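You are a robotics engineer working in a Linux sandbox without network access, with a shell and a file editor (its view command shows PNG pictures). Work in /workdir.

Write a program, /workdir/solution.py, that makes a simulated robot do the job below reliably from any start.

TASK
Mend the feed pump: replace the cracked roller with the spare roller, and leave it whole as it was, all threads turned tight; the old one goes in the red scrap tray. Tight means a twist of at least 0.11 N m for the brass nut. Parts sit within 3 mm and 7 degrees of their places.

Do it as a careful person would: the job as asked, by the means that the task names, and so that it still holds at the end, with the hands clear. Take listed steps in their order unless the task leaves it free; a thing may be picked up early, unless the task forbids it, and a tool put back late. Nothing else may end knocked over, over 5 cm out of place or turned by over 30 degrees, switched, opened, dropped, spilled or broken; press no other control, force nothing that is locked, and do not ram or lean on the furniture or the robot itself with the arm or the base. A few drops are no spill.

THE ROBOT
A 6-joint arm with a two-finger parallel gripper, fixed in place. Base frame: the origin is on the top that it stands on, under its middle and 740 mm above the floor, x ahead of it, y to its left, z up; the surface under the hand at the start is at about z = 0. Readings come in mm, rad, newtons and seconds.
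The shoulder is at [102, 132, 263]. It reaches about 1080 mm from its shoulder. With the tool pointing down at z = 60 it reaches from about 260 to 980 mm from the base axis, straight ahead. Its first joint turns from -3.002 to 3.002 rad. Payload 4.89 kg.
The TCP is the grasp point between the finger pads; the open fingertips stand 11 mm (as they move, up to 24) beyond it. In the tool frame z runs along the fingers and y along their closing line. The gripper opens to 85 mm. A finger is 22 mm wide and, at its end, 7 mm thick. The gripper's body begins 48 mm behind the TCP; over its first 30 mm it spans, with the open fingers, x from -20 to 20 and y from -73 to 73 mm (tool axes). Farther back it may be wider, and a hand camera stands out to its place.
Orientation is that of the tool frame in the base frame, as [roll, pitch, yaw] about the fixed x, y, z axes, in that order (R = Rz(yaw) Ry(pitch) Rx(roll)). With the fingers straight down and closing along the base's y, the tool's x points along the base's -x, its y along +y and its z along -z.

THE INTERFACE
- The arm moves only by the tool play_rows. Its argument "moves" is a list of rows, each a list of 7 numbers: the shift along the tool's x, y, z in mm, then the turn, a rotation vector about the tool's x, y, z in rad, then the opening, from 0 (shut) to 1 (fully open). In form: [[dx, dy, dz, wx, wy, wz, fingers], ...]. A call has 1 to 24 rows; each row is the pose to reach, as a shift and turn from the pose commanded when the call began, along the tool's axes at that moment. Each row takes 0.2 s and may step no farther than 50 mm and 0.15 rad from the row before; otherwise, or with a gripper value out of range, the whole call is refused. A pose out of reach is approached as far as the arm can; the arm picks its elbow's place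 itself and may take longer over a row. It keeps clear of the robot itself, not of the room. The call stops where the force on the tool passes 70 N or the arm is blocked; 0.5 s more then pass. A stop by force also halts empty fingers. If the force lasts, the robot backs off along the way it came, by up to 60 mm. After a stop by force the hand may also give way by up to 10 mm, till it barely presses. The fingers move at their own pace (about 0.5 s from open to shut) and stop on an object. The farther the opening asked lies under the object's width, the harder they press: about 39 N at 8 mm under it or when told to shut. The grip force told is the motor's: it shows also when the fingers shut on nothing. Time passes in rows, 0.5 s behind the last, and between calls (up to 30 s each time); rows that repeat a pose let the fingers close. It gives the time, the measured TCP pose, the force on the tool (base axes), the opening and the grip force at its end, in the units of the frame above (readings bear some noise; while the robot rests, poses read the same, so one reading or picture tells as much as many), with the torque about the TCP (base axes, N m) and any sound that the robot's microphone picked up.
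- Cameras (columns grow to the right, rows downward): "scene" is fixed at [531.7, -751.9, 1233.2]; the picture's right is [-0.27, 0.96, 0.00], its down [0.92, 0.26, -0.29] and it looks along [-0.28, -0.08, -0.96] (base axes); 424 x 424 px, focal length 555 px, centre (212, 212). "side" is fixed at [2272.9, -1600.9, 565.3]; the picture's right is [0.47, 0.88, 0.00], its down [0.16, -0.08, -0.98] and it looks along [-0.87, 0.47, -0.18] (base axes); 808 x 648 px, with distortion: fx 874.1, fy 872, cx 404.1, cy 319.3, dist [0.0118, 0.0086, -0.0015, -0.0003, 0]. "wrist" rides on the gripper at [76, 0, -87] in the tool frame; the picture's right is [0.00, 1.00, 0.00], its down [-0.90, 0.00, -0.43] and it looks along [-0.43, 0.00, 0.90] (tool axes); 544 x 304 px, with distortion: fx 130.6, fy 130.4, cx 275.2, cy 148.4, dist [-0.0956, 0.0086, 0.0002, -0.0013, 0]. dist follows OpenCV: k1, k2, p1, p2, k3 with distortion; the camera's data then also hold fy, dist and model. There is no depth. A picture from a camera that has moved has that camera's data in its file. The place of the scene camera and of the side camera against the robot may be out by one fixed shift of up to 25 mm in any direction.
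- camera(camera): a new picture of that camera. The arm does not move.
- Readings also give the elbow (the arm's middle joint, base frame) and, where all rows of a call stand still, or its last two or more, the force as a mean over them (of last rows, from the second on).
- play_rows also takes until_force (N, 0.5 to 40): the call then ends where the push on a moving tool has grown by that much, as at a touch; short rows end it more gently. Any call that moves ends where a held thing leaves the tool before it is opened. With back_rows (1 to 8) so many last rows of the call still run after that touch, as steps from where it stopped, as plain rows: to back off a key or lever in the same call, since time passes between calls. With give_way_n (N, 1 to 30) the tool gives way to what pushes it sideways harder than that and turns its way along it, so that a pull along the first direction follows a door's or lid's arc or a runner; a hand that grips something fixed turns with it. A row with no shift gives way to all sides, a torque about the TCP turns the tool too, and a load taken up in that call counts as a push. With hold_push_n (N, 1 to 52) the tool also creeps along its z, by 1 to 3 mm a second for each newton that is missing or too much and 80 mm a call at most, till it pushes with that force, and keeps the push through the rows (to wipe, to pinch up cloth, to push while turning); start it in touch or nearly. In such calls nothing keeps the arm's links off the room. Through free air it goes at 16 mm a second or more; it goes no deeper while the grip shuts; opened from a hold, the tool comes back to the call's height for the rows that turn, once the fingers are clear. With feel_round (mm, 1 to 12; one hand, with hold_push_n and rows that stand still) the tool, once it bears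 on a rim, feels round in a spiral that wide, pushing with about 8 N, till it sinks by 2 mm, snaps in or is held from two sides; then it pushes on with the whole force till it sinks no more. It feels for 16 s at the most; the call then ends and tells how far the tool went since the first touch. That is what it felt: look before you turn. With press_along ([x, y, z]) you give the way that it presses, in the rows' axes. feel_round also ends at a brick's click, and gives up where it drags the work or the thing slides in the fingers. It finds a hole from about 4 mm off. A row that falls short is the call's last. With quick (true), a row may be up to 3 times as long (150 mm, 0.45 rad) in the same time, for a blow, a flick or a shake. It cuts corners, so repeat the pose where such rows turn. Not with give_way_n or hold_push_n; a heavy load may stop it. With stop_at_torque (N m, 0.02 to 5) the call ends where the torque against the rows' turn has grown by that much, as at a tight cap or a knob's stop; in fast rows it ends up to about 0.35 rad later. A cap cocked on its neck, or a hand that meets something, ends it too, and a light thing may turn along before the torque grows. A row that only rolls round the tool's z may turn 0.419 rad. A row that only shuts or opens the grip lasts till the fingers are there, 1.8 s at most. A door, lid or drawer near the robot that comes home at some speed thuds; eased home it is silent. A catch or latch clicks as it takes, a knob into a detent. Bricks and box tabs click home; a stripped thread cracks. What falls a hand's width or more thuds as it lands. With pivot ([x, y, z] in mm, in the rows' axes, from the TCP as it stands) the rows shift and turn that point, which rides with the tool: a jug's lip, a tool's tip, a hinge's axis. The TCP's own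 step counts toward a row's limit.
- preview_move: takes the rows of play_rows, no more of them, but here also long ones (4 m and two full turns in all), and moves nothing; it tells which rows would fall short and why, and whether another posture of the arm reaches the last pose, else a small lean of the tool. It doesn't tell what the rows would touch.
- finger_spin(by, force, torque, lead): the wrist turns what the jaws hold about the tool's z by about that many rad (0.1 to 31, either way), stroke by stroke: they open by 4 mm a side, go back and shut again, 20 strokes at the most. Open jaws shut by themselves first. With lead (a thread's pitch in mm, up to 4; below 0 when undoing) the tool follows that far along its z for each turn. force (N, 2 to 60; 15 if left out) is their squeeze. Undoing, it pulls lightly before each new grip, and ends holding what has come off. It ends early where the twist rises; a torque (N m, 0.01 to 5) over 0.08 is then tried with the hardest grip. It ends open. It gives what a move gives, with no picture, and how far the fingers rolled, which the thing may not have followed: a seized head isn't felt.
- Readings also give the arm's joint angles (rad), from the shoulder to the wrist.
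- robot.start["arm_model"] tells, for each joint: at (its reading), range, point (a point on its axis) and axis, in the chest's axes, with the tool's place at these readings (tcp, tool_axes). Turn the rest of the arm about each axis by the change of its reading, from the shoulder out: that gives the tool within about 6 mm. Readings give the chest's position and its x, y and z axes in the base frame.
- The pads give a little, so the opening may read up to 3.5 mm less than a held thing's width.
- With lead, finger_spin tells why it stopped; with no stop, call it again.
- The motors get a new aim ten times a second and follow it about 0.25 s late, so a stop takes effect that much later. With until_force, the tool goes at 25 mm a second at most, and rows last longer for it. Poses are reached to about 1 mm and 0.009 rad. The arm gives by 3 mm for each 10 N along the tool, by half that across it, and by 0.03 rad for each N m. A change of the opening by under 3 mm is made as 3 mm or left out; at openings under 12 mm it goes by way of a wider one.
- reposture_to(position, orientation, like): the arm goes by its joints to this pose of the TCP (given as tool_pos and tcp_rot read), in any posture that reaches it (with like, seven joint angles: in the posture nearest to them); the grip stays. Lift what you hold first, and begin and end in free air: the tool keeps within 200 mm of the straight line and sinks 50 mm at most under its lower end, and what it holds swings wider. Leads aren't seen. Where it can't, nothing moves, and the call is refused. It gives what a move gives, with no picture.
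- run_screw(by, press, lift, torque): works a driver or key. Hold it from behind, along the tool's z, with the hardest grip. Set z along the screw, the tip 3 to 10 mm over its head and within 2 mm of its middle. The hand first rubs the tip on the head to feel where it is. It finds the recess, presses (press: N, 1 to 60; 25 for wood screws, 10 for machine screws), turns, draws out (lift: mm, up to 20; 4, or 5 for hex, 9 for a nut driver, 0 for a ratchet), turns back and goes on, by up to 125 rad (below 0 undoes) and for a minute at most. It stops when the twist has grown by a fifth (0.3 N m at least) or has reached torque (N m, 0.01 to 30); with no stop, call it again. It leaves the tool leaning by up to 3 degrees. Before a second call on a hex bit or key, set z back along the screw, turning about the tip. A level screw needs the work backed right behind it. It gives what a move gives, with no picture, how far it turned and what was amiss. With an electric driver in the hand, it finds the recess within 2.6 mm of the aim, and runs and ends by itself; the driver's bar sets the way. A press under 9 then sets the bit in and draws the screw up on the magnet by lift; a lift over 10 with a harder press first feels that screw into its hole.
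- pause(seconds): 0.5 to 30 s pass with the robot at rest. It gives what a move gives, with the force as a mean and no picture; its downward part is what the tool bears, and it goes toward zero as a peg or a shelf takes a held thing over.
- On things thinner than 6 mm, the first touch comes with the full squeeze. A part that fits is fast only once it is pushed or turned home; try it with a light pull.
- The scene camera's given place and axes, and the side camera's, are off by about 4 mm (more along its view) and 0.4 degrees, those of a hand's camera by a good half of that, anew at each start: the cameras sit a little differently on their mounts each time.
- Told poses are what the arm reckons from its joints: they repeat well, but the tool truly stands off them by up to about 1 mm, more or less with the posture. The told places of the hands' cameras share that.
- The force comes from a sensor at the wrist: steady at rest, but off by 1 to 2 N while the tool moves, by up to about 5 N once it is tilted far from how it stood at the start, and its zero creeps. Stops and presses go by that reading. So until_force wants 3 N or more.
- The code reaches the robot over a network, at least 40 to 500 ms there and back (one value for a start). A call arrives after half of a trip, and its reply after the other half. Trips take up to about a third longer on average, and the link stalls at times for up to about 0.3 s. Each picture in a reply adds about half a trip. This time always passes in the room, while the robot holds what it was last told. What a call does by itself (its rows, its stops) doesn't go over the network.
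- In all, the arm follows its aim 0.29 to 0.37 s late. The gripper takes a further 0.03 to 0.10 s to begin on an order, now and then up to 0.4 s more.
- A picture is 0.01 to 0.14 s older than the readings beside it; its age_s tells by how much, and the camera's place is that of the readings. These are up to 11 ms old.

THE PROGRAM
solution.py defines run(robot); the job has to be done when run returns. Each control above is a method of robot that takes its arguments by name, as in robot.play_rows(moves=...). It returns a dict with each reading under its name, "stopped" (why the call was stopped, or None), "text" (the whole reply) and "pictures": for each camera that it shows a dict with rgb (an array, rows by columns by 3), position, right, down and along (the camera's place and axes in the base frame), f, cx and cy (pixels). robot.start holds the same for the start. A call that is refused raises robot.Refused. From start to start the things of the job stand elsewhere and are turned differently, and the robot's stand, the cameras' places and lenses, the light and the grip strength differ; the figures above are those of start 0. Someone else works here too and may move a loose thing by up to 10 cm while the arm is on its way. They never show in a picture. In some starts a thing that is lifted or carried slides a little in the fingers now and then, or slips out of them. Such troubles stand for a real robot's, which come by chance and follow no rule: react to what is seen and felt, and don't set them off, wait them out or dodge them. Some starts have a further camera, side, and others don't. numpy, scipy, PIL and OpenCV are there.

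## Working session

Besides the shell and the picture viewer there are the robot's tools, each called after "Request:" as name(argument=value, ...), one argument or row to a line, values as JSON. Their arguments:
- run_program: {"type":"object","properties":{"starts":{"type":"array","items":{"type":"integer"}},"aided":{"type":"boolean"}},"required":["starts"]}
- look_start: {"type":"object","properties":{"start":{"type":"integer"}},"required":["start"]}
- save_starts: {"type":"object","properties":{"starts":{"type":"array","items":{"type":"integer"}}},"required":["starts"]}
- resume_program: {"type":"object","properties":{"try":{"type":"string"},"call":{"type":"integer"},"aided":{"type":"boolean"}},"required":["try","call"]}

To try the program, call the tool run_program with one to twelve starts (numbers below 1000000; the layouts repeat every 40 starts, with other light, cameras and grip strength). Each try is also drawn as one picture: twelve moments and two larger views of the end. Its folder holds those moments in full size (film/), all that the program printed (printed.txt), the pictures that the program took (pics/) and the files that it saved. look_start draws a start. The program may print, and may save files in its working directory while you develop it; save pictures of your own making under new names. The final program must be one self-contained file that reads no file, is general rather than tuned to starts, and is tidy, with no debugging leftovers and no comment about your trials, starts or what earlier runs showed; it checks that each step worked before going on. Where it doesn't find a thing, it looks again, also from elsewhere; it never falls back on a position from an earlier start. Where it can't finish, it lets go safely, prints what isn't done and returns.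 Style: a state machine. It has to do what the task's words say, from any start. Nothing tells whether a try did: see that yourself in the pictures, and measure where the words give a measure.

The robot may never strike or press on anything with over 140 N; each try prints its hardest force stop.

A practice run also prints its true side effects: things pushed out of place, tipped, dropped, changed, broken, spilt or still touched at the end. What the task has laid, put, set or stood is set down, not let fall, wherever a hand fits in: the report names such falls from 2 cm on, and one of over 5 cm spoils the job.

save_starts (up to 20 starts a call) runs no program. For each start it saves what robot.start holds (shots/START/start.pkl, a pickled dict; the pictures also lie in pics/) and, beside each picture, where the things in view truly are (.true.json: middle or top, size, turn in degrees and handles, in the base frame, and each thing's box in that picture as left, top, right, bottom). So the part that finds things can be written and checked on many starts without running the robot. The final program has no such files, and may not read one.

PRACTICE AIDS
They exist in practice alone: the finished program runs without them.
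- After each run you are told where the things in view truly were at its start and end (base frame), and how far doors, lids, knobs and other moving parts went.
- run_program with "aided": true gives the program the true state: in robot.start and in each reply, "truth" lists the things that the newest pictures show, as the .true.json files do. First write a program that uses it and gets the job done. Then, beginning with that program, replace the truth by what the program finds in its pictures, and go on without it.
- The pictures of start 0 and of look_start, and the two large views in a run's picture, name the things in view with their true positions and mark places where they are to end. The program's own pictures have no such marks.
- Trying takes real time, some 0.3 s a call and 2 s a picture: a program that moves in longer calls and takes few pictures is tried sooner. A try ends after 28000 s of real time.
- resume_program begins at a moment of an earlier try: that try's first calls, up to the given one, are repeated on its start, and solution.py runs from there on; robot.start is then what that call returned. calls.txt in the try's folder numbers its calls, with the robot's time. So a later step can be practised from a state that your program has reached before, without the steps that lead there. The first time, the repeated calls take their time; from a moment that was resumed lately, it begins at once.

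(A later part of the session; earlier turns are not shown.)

View /tmp/a.png

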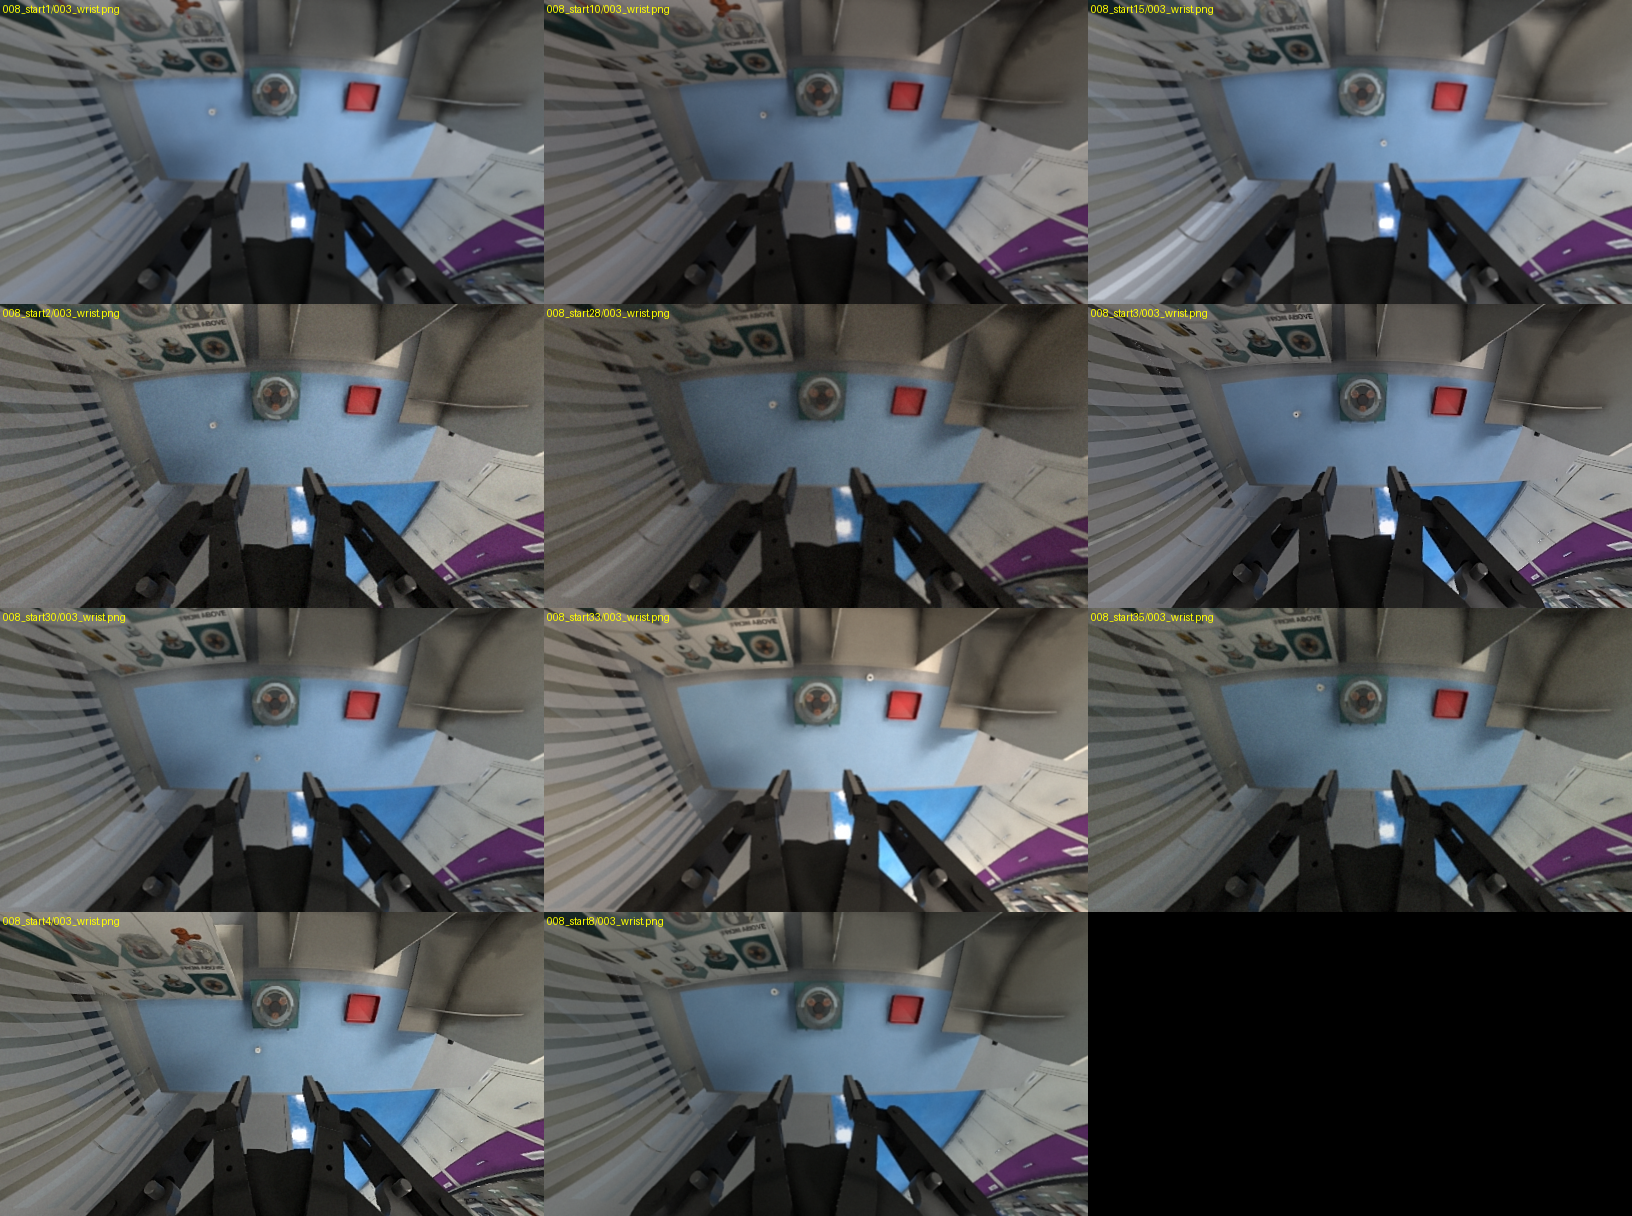

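```bash
cd /workdir; ls; ls dev runs; cat dev/lib.py dev/cam.py dev/m.py; nproc; free -g
```

```text
dev
pics
runs
shots
solution.py
start0
dev:
cam.py
e1.py
e2.py
e3.py
e4.py
lib.py
m.py
mont.py

runs:
003_start19
004_start19
005_start19
006_start19
007_start19
008_start1
008_start10
008_start15
008_start2
008_start28
008_start3
008_start30
008_start33
008_start35
008_start38
008_start4
008_start8
import numpy as np, pickle, time
from scipy.spatial.transform import Rotation as Rot
def rpy(r): return Rot.from_euler('xyz', r).as_matrix()
def down(yaw, tilt=0.0):
    """tool x (camera side) points along yaw"""
    x=np.array([np.cos(yaw),np.sin(yaw),0]); z=np.array([0,0,-1.0])
    return np.column_stack([x,np.cross(z,x),z])@Rot.from_rotvec([0,tilt,0]).as_matrix()
class Arm:
    def __init__(s,robot):
        s.robot=robot; s.r=robot.start if "tool_pos" in robot.start else robot.pause(seconds=0.5); s.p=np.array(s.r['tool_pos'],float); s.R=rpy(s.r['tcp_rot']); s.g=min(1,s.r['width']/85); s.n=0; s.log=[]
    def take(s,r,tag=''):
        s.r=r; s.n+=1
        print(s.n,tag,'t',r.get('time_s'),'p',r.get('tool_pos'),'rot',r.get('tcp_rot'),'F',r.get('force'),'T',r.get('wrist_torque'),'w',r.get('width'),r.get('grip_force'),'J7',r.get('joint angles',[0])[-1],'stop',r.get('stopped'),list(r.get('pictures',{})))
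        return r
    def sync(s):
        s.p=np.array(s.r['tool_pos'],float); s.R=rpy(s.r['tcp_rot'])
    def go(s,p=None,R=None,g=None,step=40,rstep=0.14,hold=0,**kw):
        p=s.p if p is None else np.array(p,float); R=s.R if R is None else R; g=s.g if g is None else g
        w=Rot.from_matrix(s.R.T@R).as_rotvec()
        n=max(1,int(np.ceil(np.linalg.norm(p-s.p)/step)),int(np.ceil(np.linalg.norm(w)/rstep)))
        poses=[(s.p+(p-s.p)*k/n,s.R@Rot.from_rotvec(w*k/n).as_matrix()) for k in range(1,n+1)]+[(p,R)]*hold
        while poses:
            c,poses=poses[:24],poses[24:]
            rows=[[*(s.R.T@(q-s.p)),*Rot.from_matrix(s.R.T@Q).as_rotvec(),g] for q,Q in c]
            r=s.take(s.robot.play_rows(moves=[[float(v) for v in x] for x in rows],**kw),'go')
            s.g=g
            if r['stopped']: s.sync(); return r
            s.p,s.R=c[-1]
        return r
    def snap(s,tag,cam='wrist'):
        r=s.robot.camera(camera=cam)
        s.log.append((tag,r,s.r))
        pickle.dump(s.log,open('log.pkl','wb'))
        return r
def tr(r,names=('pump cover','brass nut','roller retainer','cracked roller','spare roller')):
    print('   TRUTH',[(x['name'][:7],x.get('centre'),x['yaw'],x.get('tilt')) for x in r['truth'] if x['name'] in names])
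def roll(A,ang,dz=0,g=None,hold=1,**kw):
    g=A.g if g is None else g
    n=int(np.ceil(abs(ang)/0.41))
    rows=[[0,0,dz*k/n,0,0,ang*k/n,g] for k in list(range(1,n+1))+[n]*hold]
    r=A.take(A.robot.play_rows(moves=[[float(v) for v in x] for x in rows],**kw),'roll')
    A.g=g
    if r['stopped']: A.sync()
    else: A.p=A.p+A.R[:,2]*dz; A.R=A.R@Rot.from_rotvec([0,0,ang]).as_matrix()
    return r
import numpy as np, cv2, pickle, json
from scipy.spatial.transform import Rotation as Rot
def proj(p,X):
    X=np.atleast_2d(np.asarray(X,float))-np.array(p['position'])
    x=X@np.array(p['right']);y=X@np.array(p['down']);z=X@np.array(p['along'])
    x=x/z;y=y/z
    k1,k2,p1,p2,k3=p.get('dist',[0]*5)
    r2=x*x+y*y;g=1+k1*r2+k2*r2*r2+k3*r2**3
    xd=x*g+2*p1*x*y+p2*(r2+2*x*x);yd=y*g+p1*(r2+2*y*y)+2*p2*x*y
    return np.column_stack([p['f']*xd+p['cx'],p.get('fy',p['f'])*yd+p['cy']])
def draw(im,p,pts,sc,col,off=0.5):
    pts=np.array(pts,float)
    P=np.vstack([np.linspace(a,b,12) for a,b in zip(pts[:-1],pts[1:])])
    u=(proj(p,P)+off)*sc-0.5
    cv2.polylines(im,[np.round(u*8).astype(np.int32)],False,col,1,cv2.LINE_AA,3)
def ortho(p,c,yaw,z,half,res):
    """top view of the plane z; picture right = local x, up = local y"""
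    n=int(2*half/res); g=(np.arange(n)+.5)*res-half
    X,Y=np.meshgrid(g,-g)
    W=np.column_stack([c[0]+np.cos(yaw)*X.ravel()-np.sin(yaw)*Y.ravel(),c[1]+np.sin(yaw)*X.ravel()+np.cos(yaw)*Y.ravel(),np.full(n*n,z)])
    u=proj(p,W).astype(np.float32).reshape(n,n,2)
    return cv2.remap(p['rgb'],u[...,0],u[...,1],cv2.INTER_CUBIC)
import sys
from PIL import Image, ImageDraw
# usage: m.py out cols scale [x0,y0,x1,y1|-] files...
out,cols,sc,crop=sys.argv[1],int(sys.argv[2]),float(sys.argv[3]),sys.argv[4]
ims=[]
for f in sys.argv[5:]:
    im=Image.open(f).convert('RGB')
    if crop!='-': im=im.crop(tuple(map(int,crop.split(','))))
    im=im.resize((int(im.width*sc),int(im.height*sc)),Image.BICUBIC); ImageDraw.Draw(im).text((3,3),'/'.join(f.split('/')[-3::2]),fill=(255,255,0)); ims.append(im)
w=max(i.width for i in ims);h=max(i.height for i in ims)
M=Image.new('RGB',(w*cols,h*((len(ims)+cols-1)//cols)))
for k,i in enumerate(ims): M.paste(i,(w*(k%cols),h*(k//cols)))
M.save(out)
2
               total        used        free      shared  buff/cache   available
Mem:               3           0           3           0           0           3
Swap:              0           0           0
```

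```bash
cd /workdir; cat /tmp/k.py; cat dev/e4.py; cat shots/19/pics/000_scene.true.json; ls shots/19/pics
```

```text
import sys;sys.path.insert(0,'dev')
from lib import *
import json,glob
UP=np.array([0,0,1.])
def links(p,R):
    base=np.array([60,0,263.]); w3=p-242*R[:,2]; v=w3-base
    phi=np.arctan2(v[1],v[0])-np.arcsin(133.7/np.hypot(v[0],v[1]))
    e=np.array([np.cos(phi),np.sin(phi),0]); n=np.cross(UP,e)
    a=np.cross(n,R[:,2]); a/=np.linalg.norm(a)
    w2=w3+100*a; w1=w2-127*n; s=base+6.7*n; d=w1-s; L=np.linalg.norm(d)
    if L>814: return None
    t=(L*L+425**2-392**2)/(2*L); el=s+d/L*t+np.cross(d/L,n)*np.sqrt(425**2-t*t)
    return el,w1,w2,w3,n,a,np.arctan2(np.cross(a,R[:,0])@R[:,2],a@R[:,0]),L
def spheres(p,R,w):
    k=links(p,R)
    if k is None: return None
    el,w1,w2,w3,n,a,j7,L=k
    if abs(j7)>2.9: return None
    seg=lambda A,B,r,m:np.column_stack([np.linspace(A,B,m),np.full(m,r)])
    arm=np.vstack([seg(el,w1,40,25),seg(el,el+131*n,56,4),seg(w1-20*n,w2+20*n,41,8),seg(w2+20*a,w3,41,7),seg(w3,p-85*R[:,2],40,8)])
    H=[[76,0,-95,24],[50,0,-105,20],[0,0,-65,22]]
    for s in(-1,1):
        H+=[[x,s*(w/2+4),z,6] for x in(-6,6) for z in(18,6,-6)]+[[0,s*(w/2+14),-22,17],[0,s*(w/4+36),-42,19],[0,s*52,-64,22]]
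    H=np.array(H,float); H[:,:3]=H[:,:3]@R.T+p
    return np.vstack([arm,H])
def prism(Q,x0,x1,poly):
    poly=np.array(poly,float); q=Q[:,1:3]; d=np.full(len(Q),1e9); inside=np.ones(len(Q),bool)
    for a,b in zip(poly,np.roll(poly,-1,0)):
        t=np.clip((q-a)@(b-a)/((b-a)@(b-a)),0,1); d=np.minimum(d,np.linalg.norm(q-a-t[:,None]*(b-a),axis=1))
        inside&=(b-a)[0]*(q-a)[:,1]-(b-a)[1]*(q-a)[:,0]<=0
    dx=np.maximum(x0-Q[:,0],Q[:,0]-x1); d=np.where(inside,-d,d)
    return np.hypot(np.maximum(d,0),np.maximum(dx,0))+np.minimum(np.maximum(d,dx),0)
def clear(p,R,w,c,yaw):
    S=spheres(p,R,w)
    if S is None: return -999,0
    Q=Rot.from_euler('z',-yaw).apply(S[:,:3]-c)
    D=[prism(Q,-45,375,[(100,0),(159,265),(293,0)]),prism(Q,-515,-60,[(38,0),(172,265),(240,265),(297,0)]),prism(Q,-65,65,[(-76,0),(-60,55),(60,55),(60,0)]),
       np.hypot(np.maximum(np.hypot(Q[:,0],Q[:,1])-47,0),np.maximum(Q[:,2]-100,0))]
    D=[(d-S[:,3]).min() for d in D]
    return min(D),int(np.argmin(D))
if __name__=='__main__':
  for s in range(40):
    T={x['name']:x for x in json.load(open(f'shots/{s}/pics/000_scene.true.json'))['things']}
    c=np.array(T['pump cover']['centre']);c[2]=0;yaw=np.radians(T['pump cover']['yaw'])
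    W=lambda x,y,z: c+Rot.from_euler('z',yaw).apply([x,y,z])
    sp=np.array(T['spare roller']['centre']); sp[2]=11
    out=[]
    for tl in ([0],range(-30,31,5)):
        best=max((min(15,clear(sp-23*down(yaw+np.radians(y),np.radians(t))[:,2],down(yaw+np.radians(y),np.radians(t)),30,c,yaw)[0])-.01*abs(t)-.001*abs(y-90),y,t) for y in range(-90,270,10) for t in tl)
        out.append((round(best[0]),*best[1:]))
    R0=down(yaw+np.pi/2)
    f=lambda *a:int(clear(W(*a),R0,30,c,yaw)[0])
    print(s,np.round(Rot.from_euler('z',-yaw).apply(sp-c)[:2]),out,'tray',f(270,-5,35),f(250,-20,35),'park',[f(x,y,26) for x,y in((-150,-60),(-120,-100),(0,-120),(120,-100),(150,-60))])
def run(robot):
    A=Arm(robot)
    T={x['name']:x for x in robot.start['truth']}
    c=np.array(T['pump cover']['centre']); c[2]=0; yaw=np.radians(T['pump cover']['yaw'])
    W=lambda x,y,z: c+Rot.from_euler('z',yaw).apply([x,y,z])
    A.go([A.p[0],A.p[1],max(A.p[2],340)])
    A.go(W(0,-60,340),down(yaw+np.pi/2),g=.6); A.snap('high')
    A.go(W(0,-76,190)); A.snap('mid')
    A.go(W(0,0,185)); A.snap('knob')
    sp=np.array(T['spare roller']['centre']); 
    d=sp[:2]-[60,0]; d*=min(1,860/np.linalg.norm(d))
    A.go([60+d[0],d[1],185]); A.go([60+d[0],d[1],110]); A.snap('spare')
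{"time_s": 0.0, "things": [{"name": "spare roller", "centre": [248.0, -780.0, 10.0], "size": [18.0, 18.0, 20.0], "yaw": -24.0, "tilt": 0, "foot_top_z": [0.0, 20.0], "box": [261, 291, 273, 308]}, {"name": "pump roller", "centre": [135.0, -749.0, 77.0], "size": [18.0, 18.0, 20.0], "yaw": 0.0, "tilt": 0, "foot_top_z": [67.0, 87.0], "box": [219, 220, 231, 232]}, {"name": "pump roller", "centre": [95.0, -749.0, 77.0], "size": [18.0, 18.0, 20.0], "yaw": 0.0, "tilt": 0, "foot_top_z": [67.0, 87.0]}, {"name": "roller retainer", "centre": [115.0, -766.0, 95.0], "size": [55.0, 49.0, 16.0], "yaw": 0.0, "tilt": 0, "foot_top_z": [87.0, 103.0], "box": [196, 204, 230, 229]}, {"name": "brass nut", "centre": [115.0, -760.0, 110.0], "size": [22.0, 22.0, 13.0], "yaw": 0.0, "tilt": 0, "foot_top_z": [104.0, 117.0], "box": [203, 202, 218, 215]}, {"name": "pump cover", "centre": [115.0, -760.0, 98.0], "size": [102.0, 102.0, 86.0], "yaw": 0.0, "tilt": 0, "foot_top_z": [55.0, 141.0], "box": [178, 180, 244, 255]}, {"name": "cracked roller", "centre": [115.0, -783.0, 77.0], "size": [18.0, 18.0, 20.0], "yaw": 0.0, "tilt": 0, "foot_top_z": [67.0, 87.0], "box": [195, 225, 207, 238]}, {"name": "red scrap tray inside", "top": [385.0, -765.0, 4.0], "size": [90.0, 76.0], "yaw": 0.0}, {"name": "fermenter leaflet", "centre": [280.0, -564.0, 133.0], "size": [420.0, 193.0, 265.0], "yaw": 180.0, "tilt": 0, "foot_top_z": [0.0, 265.0], "box": [233, 73, 424, 328]}, {"name": "head plate", "centre": [415.0, -345.0, 16.0], "size": [165.0, 165.0, 32.0], "yaw": 180.0, "tilt": 0, "foot_top_z": [0.0, 32.0]}, {"name": "thumb nut", "centre": [347.0, -200.0, 8.0], "size": [26.0, 26.0, 15.0], "yaw": 180.0, "tilt": 0, "foot_top_z": [0.0, 15.0]}, {"name": "fermenter vessel", "centre": [105.0, -300.0, 68.0], "size": [170.0, 170.0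, 136.0], "yaw": -180.0, "tilt": 0, "foot_top_z": [0.0, 136.0], "box": [323, 53, 401, 136]}, {"name": "rotor leaflet", "centre": [646.0, -620.0, 133.0], "size": [420.0, 193.0, 265.0], "yaw": 90.0, "tilt": 0, "foot_top_z": [0.0, 265.0]}, {"name": "impeller", "centre": [165.0, -172.0, 9.0], "size": [44.0, 39.0, 18.0], "yaw": 180.0, "tilt": 0, "foot_top_z": [0.0, 18.0], "box": [396, 102, 416, 117]}]}000_scene.json
000_scene.png
000_scene.true.json
000_side.json
000_side.png
000_side.true.json
000_wrist.json
000_wrist.png
000_wrist.true.json
```

```bash
cd /workdir; ls runs/004_start19 runs/004_start19/pics runs/007_start19/pics runs/008_start1 runs/008_start1/pics; python3 -c "
import pickle
for r in ['003','004','005','006','007']:
    try:
        L=pickle.load(open(f'runs/{r}_start19/log.pkl','rb'))
        print(r,[(t,m['tool_pos']) for t,c,m in L])
    except Exception as e: print(r,e)
"; python3 dev/m.py /tmp/a.png 2 1.6 - runs/007_start19/pics/*wrist.png
```

```text
runs/004_start19:
calls.txt
film
film.png
log.pkl
pics
printed.txt
solution.py

runs/004_start19/pics:
000_scene.json
000_scene.png
000_side.json
000_side.png
000_wrist.json
000_wrist.png
005_wrist.json
005_wrist.png
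007_wrist.json
007_wrist.png
009_wrist.json
009_wrist.png
015_wrist.json
015_wrist.png
019_wrist.json
019_wrist.png
024_wrist.json
024_wrist.png
027_wrist.json
027_wrist.png
030_wrist.json
030_wrist.png
033_wrist.json
033_wrist.png
036_wrist.json
036_wrist.png
038_wrist.json
038_wrist.png
041_wrist.json
041_wrist.png

runs/007_start19/pics:
088_wrist.json
088_wrist.png
092_wrist.json
092_wrist.png
095_wrist.json
095_wrist.png
099_wrist.json
099_wrist.png
106_wrist.json
106_wrist.png
110_wrist.json
110_wrist.png
114_wrist.json
114_wrist.png
117_wrist.json
117_wrist.png
119_wrist.json
119_wrist.png
123_wrist.json
123_wrist.png
126_wrist.json
126_wrist.png
130_wrist.json
130_wrist.png
133_wrist.json
133_wrist.png
138_wrist.json
138_wrist.png
141_wrist.json
141_wrist.png
145_wrist.json
145_wrist.png
148_wrist.json
148_wrist.png
149_scene.json
149_scene.png

runs/008_start1:
calls.txt
film
film.png
log.pkl
pics
printed.txt
solution.py

runs/008_start1/pics:
000_scene.json
000_scene.png
000_side.json
000_side.png
000_wrist.json
000_wrist.png
003_wrist.json
003_wrist.png
006_wrist.json
006_wrist.png
008_wrist.json
008_wrist.png
012_wrist.json
012_wrist.png
003 [('high', [114.6, -820.3, 379.8]), ('mid', [114.8, -819.9, 260.3]), ('low', [114.8, -820.1, 180.1]), ('sc', [114.8, -820.1, 180.1]), ('sd', [114.8, -820.1, 180.1]), ('x+', [114.9, -799.8, 179.9]), ('sc', [114.9, -799.8, 179.9]), ('sd', [114.9, -799.8, 179.9]), ('x+0', [114.5, -760.0, 180.7]), ('x+top', [44.7, -760.5, 180.7])]
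004 [('knob', [114.7, -760.4, 185.1]), ('knob2', [115.0, -760.1, 153.4]), ('knob held', [115.6, -760.2, 153.7]), ('cover up', [114.5, -759.7, 235.2]), ('cover low', [-25.3, -860.2, 110.6]), ('cover down', [-25.0, -859.0, 130.3]), ('top', [115.3, -835.4, 179.7]), ('top low', [114.9, -835.4, 119.6]), ('nut', [114.2, -758.7, 159.3]), ('nut2', [115.0, -758.9, 129.1]), ('nut held', [115.3, -759.0, 129.5]), ('spun', [115.2, -760.2, 130.0])]
005 [('spun', [115.2, -760.2, 133.4])]
006 [('off', [115.5, -760.2, 138.4])]
007 [('nut held', [114.9, -759.8, 150.0]), ('nut down', [115.5, -899.7, 24.5]), ('nut left', [114.6, -900.2, 59.4]), ('top no nut', [115.0, -835.6, 119.9]), ('ret held', [115.3, -760.1, 120.3]), ('ret up', [115.1, -760.1, 159.7]), ('ret down', [195.1, -899.9, 33.2]), ('ret left', [194.3, -900.1, 59.9]), ('ret top', [194.7, -916.5, 53.8]), ('top no ret', [114.4, -791.6, 134.0]), ('roller', [115.3, -740.0, 153.9]), ('roller held', [114.7, -739.8, 118.1]), ('roller up', [114.6, -780.5, 142.6]), ('roller down', [384.7, -780.7, 28.0]), ('tray', [385.2, -779.9, 145.4]), ('top no roller', [114.9, -854.0, 100.2]), ('pin', [114.5, -781.9, 145.2]), ('sc', [114.5, -781.9, 145.2])]
```

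View /tmp/a.png

```text
read_image /tmp/a.png failed: ret.returncode=1, ret.stderr=b'convert: the picture is 1740x4374 pixels; each side may be at most 4096\n'
```

```bash
cd /workdir; python3 dev/m.py /tmp/a.png 3 1.1 - runs/007_start19/pics/*wrist.png
```

```text
(no output)
```

View /tmp/a.png

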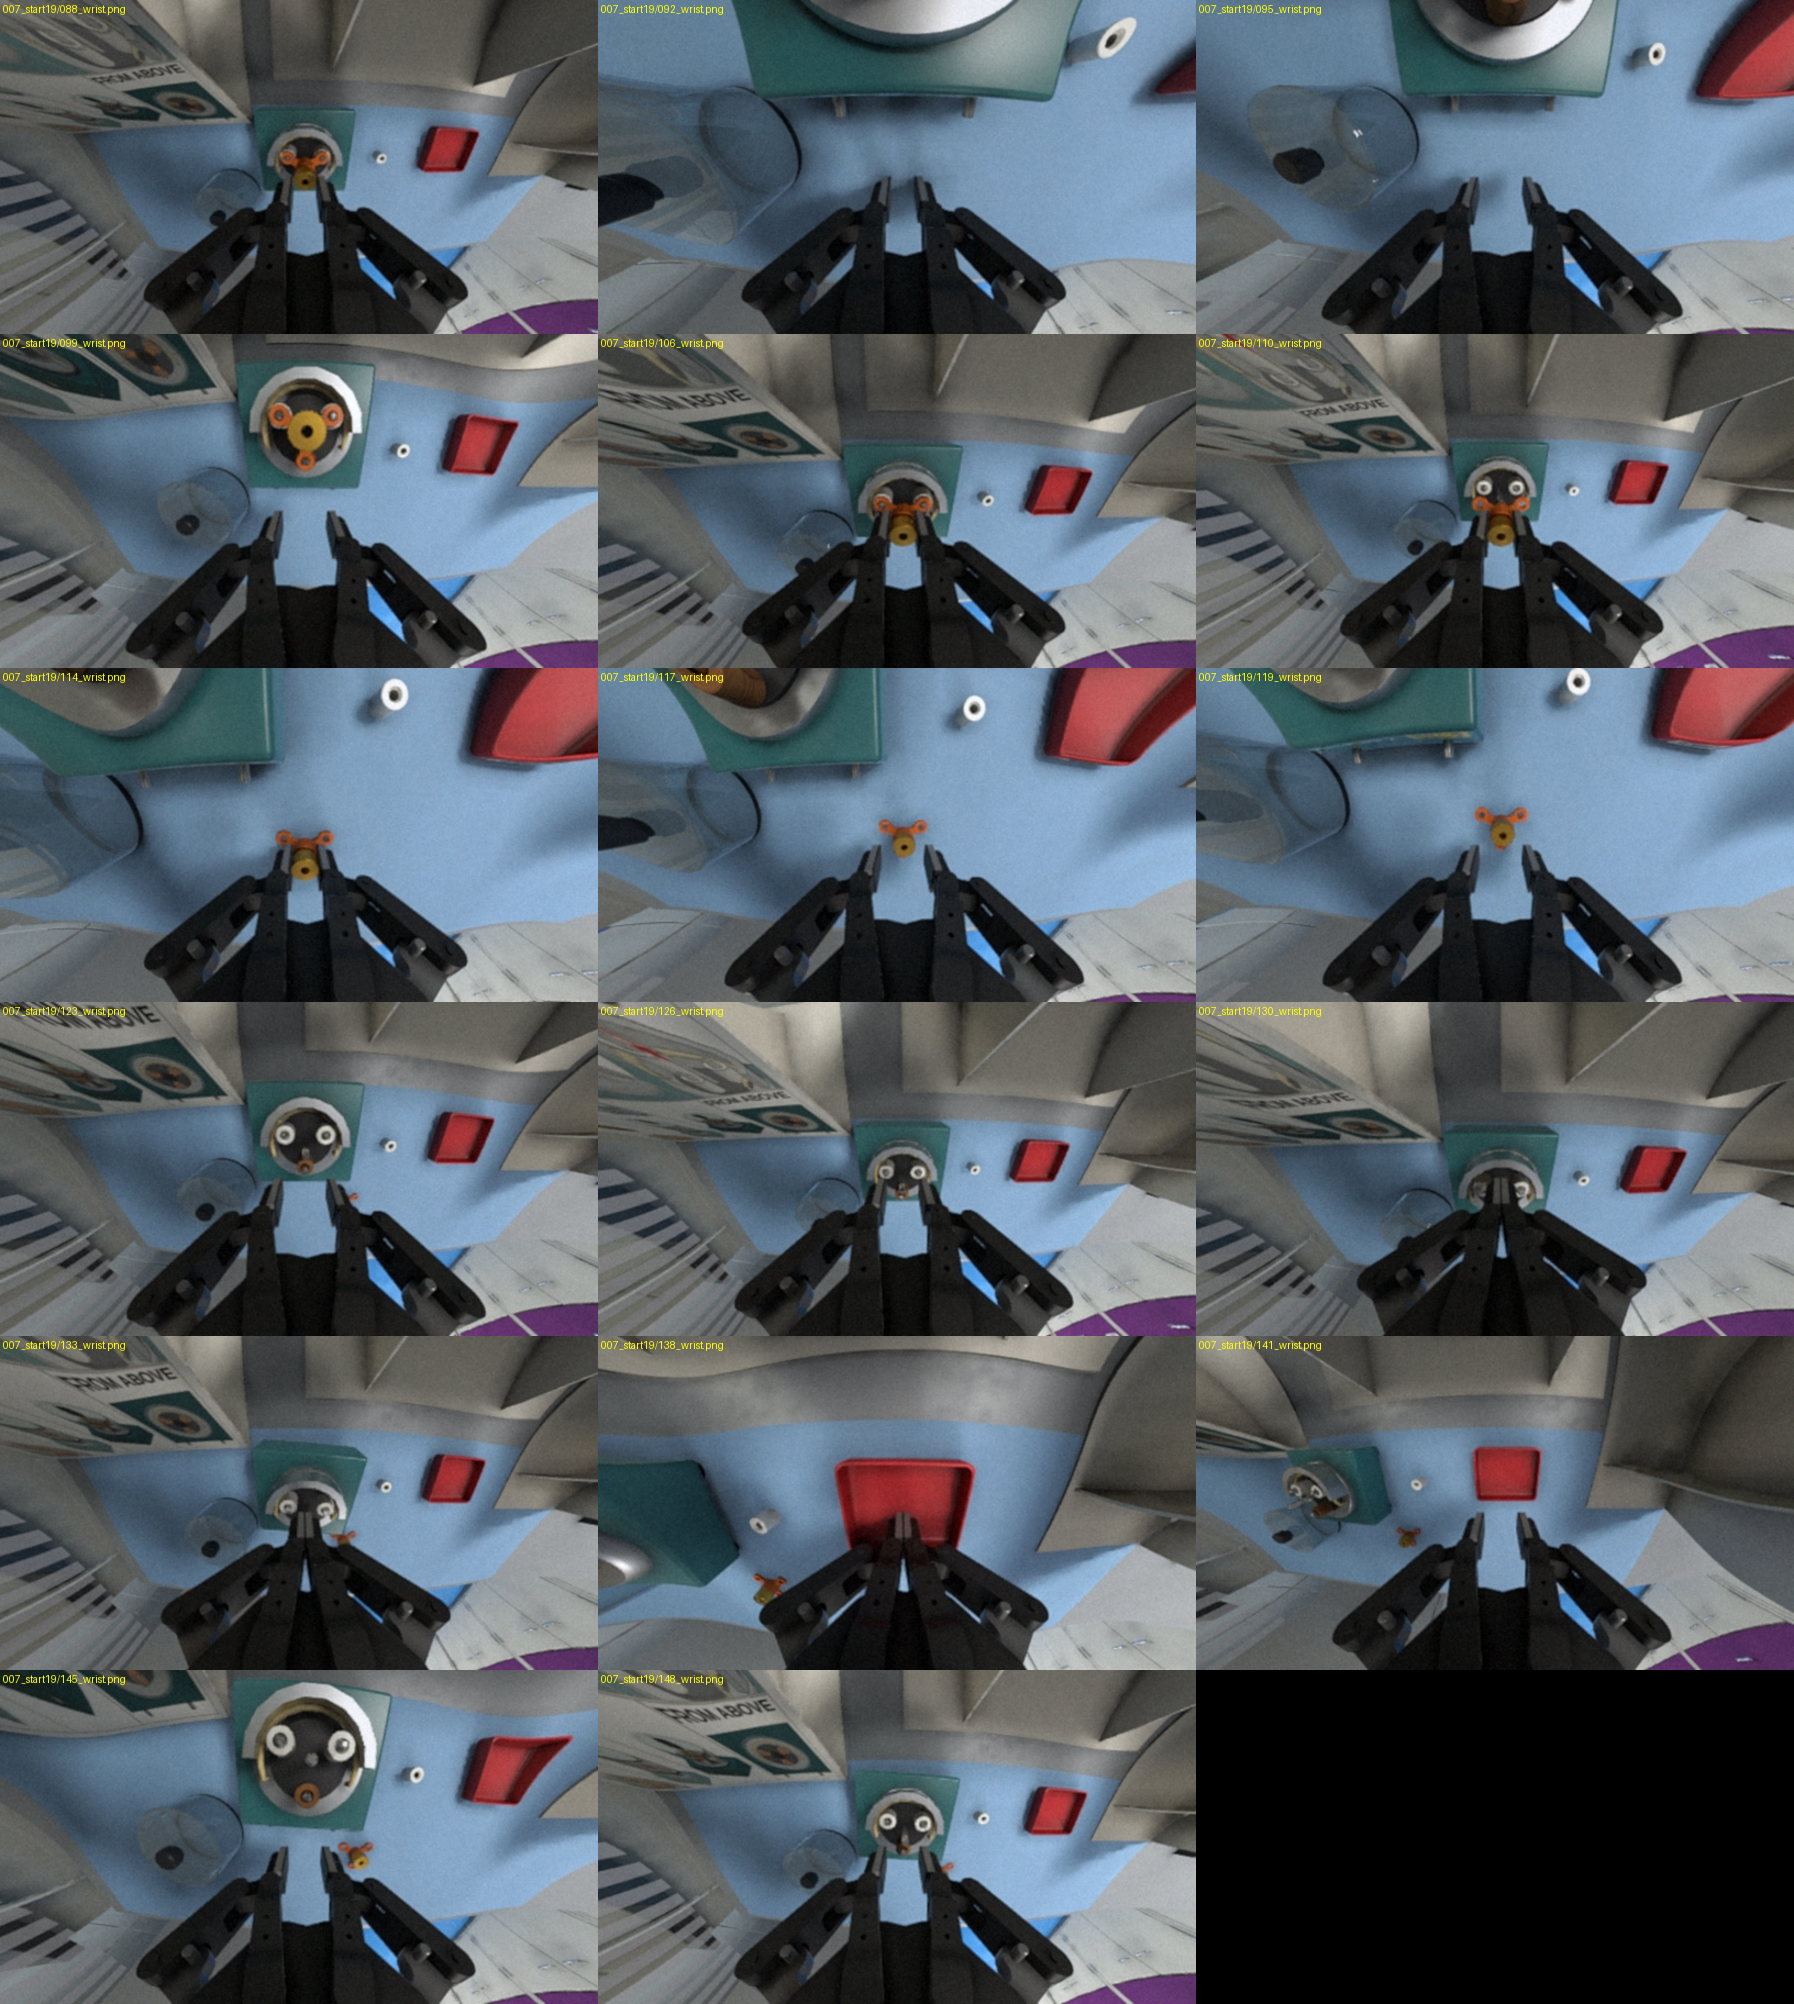

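```bash
cd /workdir; python3 -c "
import pickle,numpy as np,json
S=[pickle.load(open(f'shots/{s}/start.pkl','rb')) for s in range(40)]
print(S[0].keys()); print(S[0]['arm_model'])
print({tuple(np.round(s['chest position'],0)) for s in S})
print([ (round(s['pictures']['wrist']['f']),s['pictures']['wrist']['rgb'].shape[:2]) for s in S][:8])
print([ (round(s['pictures']['scene']['f']),s['pictures']['scene']['rgb'].shape[:2]) for s in S][:8])
print({k:v for k,v in S[0]['pictures']['wrist'].items() if k!='rgb'})
print({k:v for k,v in S[0]['pictures']['scene'].items() if k!='rgb'})
print([np.round(s['tcp_rot'],2).tolist() for s in S][:10])
print([np.round(s['joint angles'],2).tolist() for s in S][:6])
"; tail -30 runs/007_start19/printed.txt | cut -c1-220
```

```text
dict_keys(['stopped', 'text', 'time_s', 'tool_pos', 'tcp_rot', 'force', 'wrist_torque', 'width', 'grip_force', 'joint angles', 'elbow', 'chest position', 'chest axes', 'pictures', 'arm_model'])
{'at': [-0.30596, 0.09617, 0.0, 1.70903, 1.80572, 1.56957, -0.30613], 'range': [[-2.96706, 2.96706], [-1.65806, 1.95477], [0.0, 0.0], [0.03491, 2.86234], [-1.15192, 4.76475], [-2.96706, 2.96706], [-3.05433, 3.05433]], 'point': [[60.0, 0.0, 0.0], [101.6, 131.6, 0.0], [101.6, 131.6, 0.0], [101.0, -5.6, 423.1], [464.6, -120.5, 332.1], [502.8, 0.6, 332.1], [598.3, -29.4, 232.2]], 'axis': [[0.0, 0.0, 1.0], [0.3012, 0.9536, 0.0], [0.0, 0.0, 0.0], [0.3012, 0.9536, 0.0], [-0.3012, -0.9536, 0.0], [-0.9536, 0.3012, -0.0007], [0.001, 0.0009, -1.0]], 'slides': [False, False, False, False, False, False, False], 'tcp': [598.4, -29.3, 90.1], 'tool_axes': [[-1.0, -0.0002, -0.001], [-0.0002, 1.0, 0.0009], [0.001, 0.0009, -1.0]]}
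{(np.float64(-0.0), np.float64(-0.0), np.float64(263.0))}
[(131, (304, 544)), (131, (304, 544)), (131, (304, 544)), (131, (304, 544)), (131, (304, 544)), (131, (304, 544)), (131, (304, 544)), (131, (304, 544))]
[(555, (424, 424)), (582, (424, 424)), (580, (424, 424)), (338, (424, 424)), (467, (424, 424)), (569, (424, 424)), (561, (424, 424)), (443, (424, 424))]
{'position': array([523.2, -29.3, 438.4]), 'right': array([-0.0012,  1.    ,  0.0012]), 'down': array([9.024e-01, 6.000e-04, 4.310e-01]), 'along': array([ 0.431 ,  0.0016, -0.9024]), 'f': 130.6, 'cx': 275.2, 'cy': 148.4, 'fy': 130.4, 'dist': array([-0.0956,  0.0086,  0.0002, -0.0013,  0.    ]), 'model': 'radial', 'age_s': 0.04}
{'position': array([ 531.7, -751.9, 1233.2]), 'right': array([-0.2745,  0.9616,  0.    ]), 'down': array([ 0.9191,  0.2624, -0.2939]), 'along': array([-0.2827, -0.0807, -0.9558]), 'f': 554.9, 'cx': 212.0, 'cy': 212.0, 'age_s': 0.074}
[[3.14, 0.0, 3.14], [-3.14, 0.0, -3.14], [-3.14, 0.0, -3.14], [3.14, 0.0, -3.14], [3.14, 0.0, 3.14], [-3.14, 0.0, 3.14], [-3.14, 0.0, 3.14], [-3.14, 0.0, -3.14], [3.14, 0.0, 3.14], [-3.14, 0.0, -3.14]]
[[-0.3, 0.1, 0.0, 1.71, 1.81, 1.57, -0.3], [-1.17, -0.12, 0.0, 2.09, 1.97, 1.57, -1.18], [-1.19, 0.08, 0.0, 1.76, 1.84, 1.57, -1.19], [0.75, -0.06, 0.0, 1.8, 1.74, 1.57, 0.74], [0.18, 0.1, 0.0, 1.75, 1.86, 1.57, 0.18], [-0.36, 0.08, 0.0, 1.72, 1.81, 1.57, -0.36]]
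17 go t 223.2 p [115.4, -759.9, 123.9] rot [-3.141, 0.0, 1.579] F [-0.3, -0.2, -0.5] T [0.03, -0.07, -0.01] w 22.0 44.4 J7 -0.112 stop None []
18 go t 224.2 p [115.1, -760.1, 159.7] rot [-3.141, 0.0, 1.579] F [-0.7, -0.1, 0.3] T [0.01, -0.13, -0.01] w 22.0 43.9 J7 -0.112 stop None []
   TRUTH [('spare r', [248.0, -780.0, 10.0], -24.0, 0), ('roller ', [115.0, -765.0, 135.0], 0.0, 0), ('brass n', [115.0, -759.0, 156.0], 105.0, 0), ('pump co', [-26.0, -860.0, 43.0], 0.0, 0), ('cracked', [115.0, -783.0, 
19 go t 226.5 p [194.6, -899.7, 159.0] rot [-3.141, 0.0, 1.579] F [-0.5, 0.3, 0.1] T [-0.04, -0.06, -0.02] w 22.0 43.6 J7 -0.007 stop None []
20 go t 227.9 p [194.8, -899.9, 39.6] rot [-3.141, 0.0, 1.579] F [-0.2, 0.0, 0.3] T [0.01, -0.02, 0.01] w 22.0 44.0 J7 -0.007 stop None []
21 go t 229.9 p [195.1, -899.9, 33.2] rot [-3.141, 0.0, 1.579] F [-0.5, 0.1, 1.0] T [-0.04, -0.09, 0.0] w 22.0 43.6 J7 -0.007 stop stopped in row 5: the force on the tool changed by as much as was asked; the commanded po
22 go t 231.6 p [195.2, -899.9, 33.2] rot [-3.141, 0.0, 1.579] F [-0.3, 0.4, 0.9] T [-0.07, -0.07, 0.01] w 39.5 0.1 J7 -0.007 stop None []
23 go t 232.7 p [194.3, -900.1, 59.9] rot [-3.141, 0.0, 1.579] F [-0.1, -0.1, 0.3] T [0.0, -0.03, -0.03] w 39.5 0.1 J7 -0.007 stop None []
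   TRUTH [('spare r', [248.0, -780.0, 10.0], -24.0, 0), ('roller ', [194.0, -906.0, 8.0], 0.0, 0), ('brass n', [196.0, -899.0, 23.0], 105.0, 0), ('pump co', [-26.0, -860.0, 43.0], 0.0, 0), ('cracked', [115.0, -783.0, 77.
24 go t 234.3 p [194.7, -916.5, 53.8] rot [-3.141, 0.002, 1.579] F [-0.5, 0.8, 0.5] T [-0.11, -0.09, -0.02] w 39.5 0.0 J7 -0.007 stop None []
25 go t 236.2 p [194.7, -855.7, 143.7] rot [-3.141, 0.002, 1.579] F [-0.5, -0.2, 0.7] T [0.04, -0.11, 0.01] w 39.5 0.0 J7 -0.007 stop None []
26 go t 237.7 p [114.4, -791.6, 134.0] rot [3.14, 0.004, 1.579] F [0.1, -0.4, 0.6] T [0.07, -0.02, -0.01] w 39.5 0.2 J7 -0.11 stop None []
27 go t 239.2 p [114.9, -791.7, 154.0] rot [-3.141, 0.0, 1.579] F [-0.6, 0.3, 0.1] T [-0.05, -0.12, -0.01] w 39.5 0.1 J7 -0.108 stop None []
28 go t 240.6 p [115.3, -740.0, 153.9] rot [-3.141, 0.004, 1.578] F [-0.5, -0.3, 0.2] T [0.03, -0.08, -0.03] w 29.5 0.0 J7 -0.115 stop None []
29 go t 242.0 p [114.6, -740.0, 123.9] rot [-3.141, 0.0, 1.579] F [-0.1, 0.1, 0.8] T [-0.02, -0.05, 0.0] w 29.5 0.1 J7 -0.115 stop None []
30 go t 243.8 p [114.6, -739.8, 118.1] rot [-3.141, 0.0, 1.579] F [-0.5, 0.4, 1.4] T [-0.03, -0.07, 0.01] w 29.5 0.1 J7 -0.115 stop stopped in row 4: the force on the tool changed by as much as was asked; the commanded p
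31 go t 245.1 p [114.7, -739.8, 118.1] rot [-3.141, 0.0, 1.579] F [-0.2, 0.1, 1.1] T [0.0, -0.05, 0.01] w 0.0 35.6 J7 -0.115 stop None []
32 go t 246.8 p [115.6, -759.4, 112.7] rot [-3.14, -0.012, 1.581] F [-0.3, 0.1, 0.3] T [-0.02, -0.05, 0.0] w 0.0 35.0 J7 -0.113 stop stopped in row 3: the force on the tool passed its limit at 75 N (the readings are from
33 go t 248.1 p [114.6, -780.5, 142.6] rot [-3.14, -0.024, 1.581] F [-0.5, 9.0, -1.0] T [0.22, 0.0, 0.0] w 0.0 35.4 J7 -0.11 stop None []
   TRUTH [('spare r', [248.0, -780.0, 10.0], -24.0, 0), ('roller ', [194.0, -906.0, 8.0], 0.0, 0), ('brass n', [196.0, -899.0, 23.0], 105.0, 0), ('pump co', [-26.0, -860.0, 43.0], 0.0, 0), ('cracked', [115.0, -811.0, 82.
34 go t 250.8 p [385.3, -780.3, 145.1] rot [-3.138, -0.012, 1.58] F [-0.9, -0.5, 0.9] T [0.05, -0.15, -0.01] w 0.0 35.7 J7 0.227 stop None []
35 go t 252.3 p [384.8, -780.6, 45.5] rot [-3.14, -0.012, 1.581] F [-1.0, 0.4, 0.9] T [-0.04, -0.13, 0.0] w 0.0 35.4 J7 0.225 stop None []
36 go t 255.3 p [384.7, -780.7, 28.0] rot [-3.14, -0.012, 1.581] F [-0.9, 0.0, 1.8] T [0.02, -0.13, 0.0] w 0.0 35.3 J7 0.225 stop stopped in row 10: the force on the tool changed by as much as was asked; the commanded po
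37 go t 257.0 p [384.7, -780.6, 28.0] rot [-3.14, -0.012, 1.581] F [-0.5, 0.1, 0.9] T [-0.03, -0.08, -0.02] w 30.0 0.2 J7 0.225 stop None []
38 go t 258.4 p [385.2, -779.9, 145.4] rot [-3.14, -0.012, 1.581] F [-0.3, 0.5, 0.3] T [-0.07, -0.06, -0.01] w 30.0 0.0 J7 0.225 stop None []
   TRUTH [('spare r', [248.0, -780.0, 10.0], -24.0, 0), ('roller ', [194.0, -906.0, 8.0], 0.0, 0), ('brass n', [196.0, -899.0, 23.0], 105.0, 0), ('pump co', [-26.0, -860.0, 43.0], 0.0, 0), ('cracked', [115.0, -797.0, 77.
39 go t 262.0 p [116.4, -844.0, 145.6] rot [-3.14, -0.012, 1.581] F [-0.1, 0.3, -0.3] T [-0.05, -0.03, 0.0] w 30.0 0.1 J7 -0.101 stop None []
40 go t 264.1 p [114.9, -854.0, 100.2] rot [-3.14, -0.012, 1.581] F [-0.3, 0.5, 0.7] T [-0.09, -0.07, 0.02] w 30.0 0.1 J7 -0.101 stop None []
41 go t 265.8 p [115.0, -844.0, 145.1] rot [-3.14, -0.012, 1.581] F [0.0, -0.6, 0.2] T [0.1, -0.02, -0.01] w 30.0 0.0 J7 -0.103 stop None []
42 go t 267.1 p [114.5, -781.9, 145.2] rot [-3.14, -0.009, 1.58] F [0.5, -0.2, 0.8] T [0.0, 0.03, -0.01] w 30.0 0.1 J7 -0.112 stop None []
```

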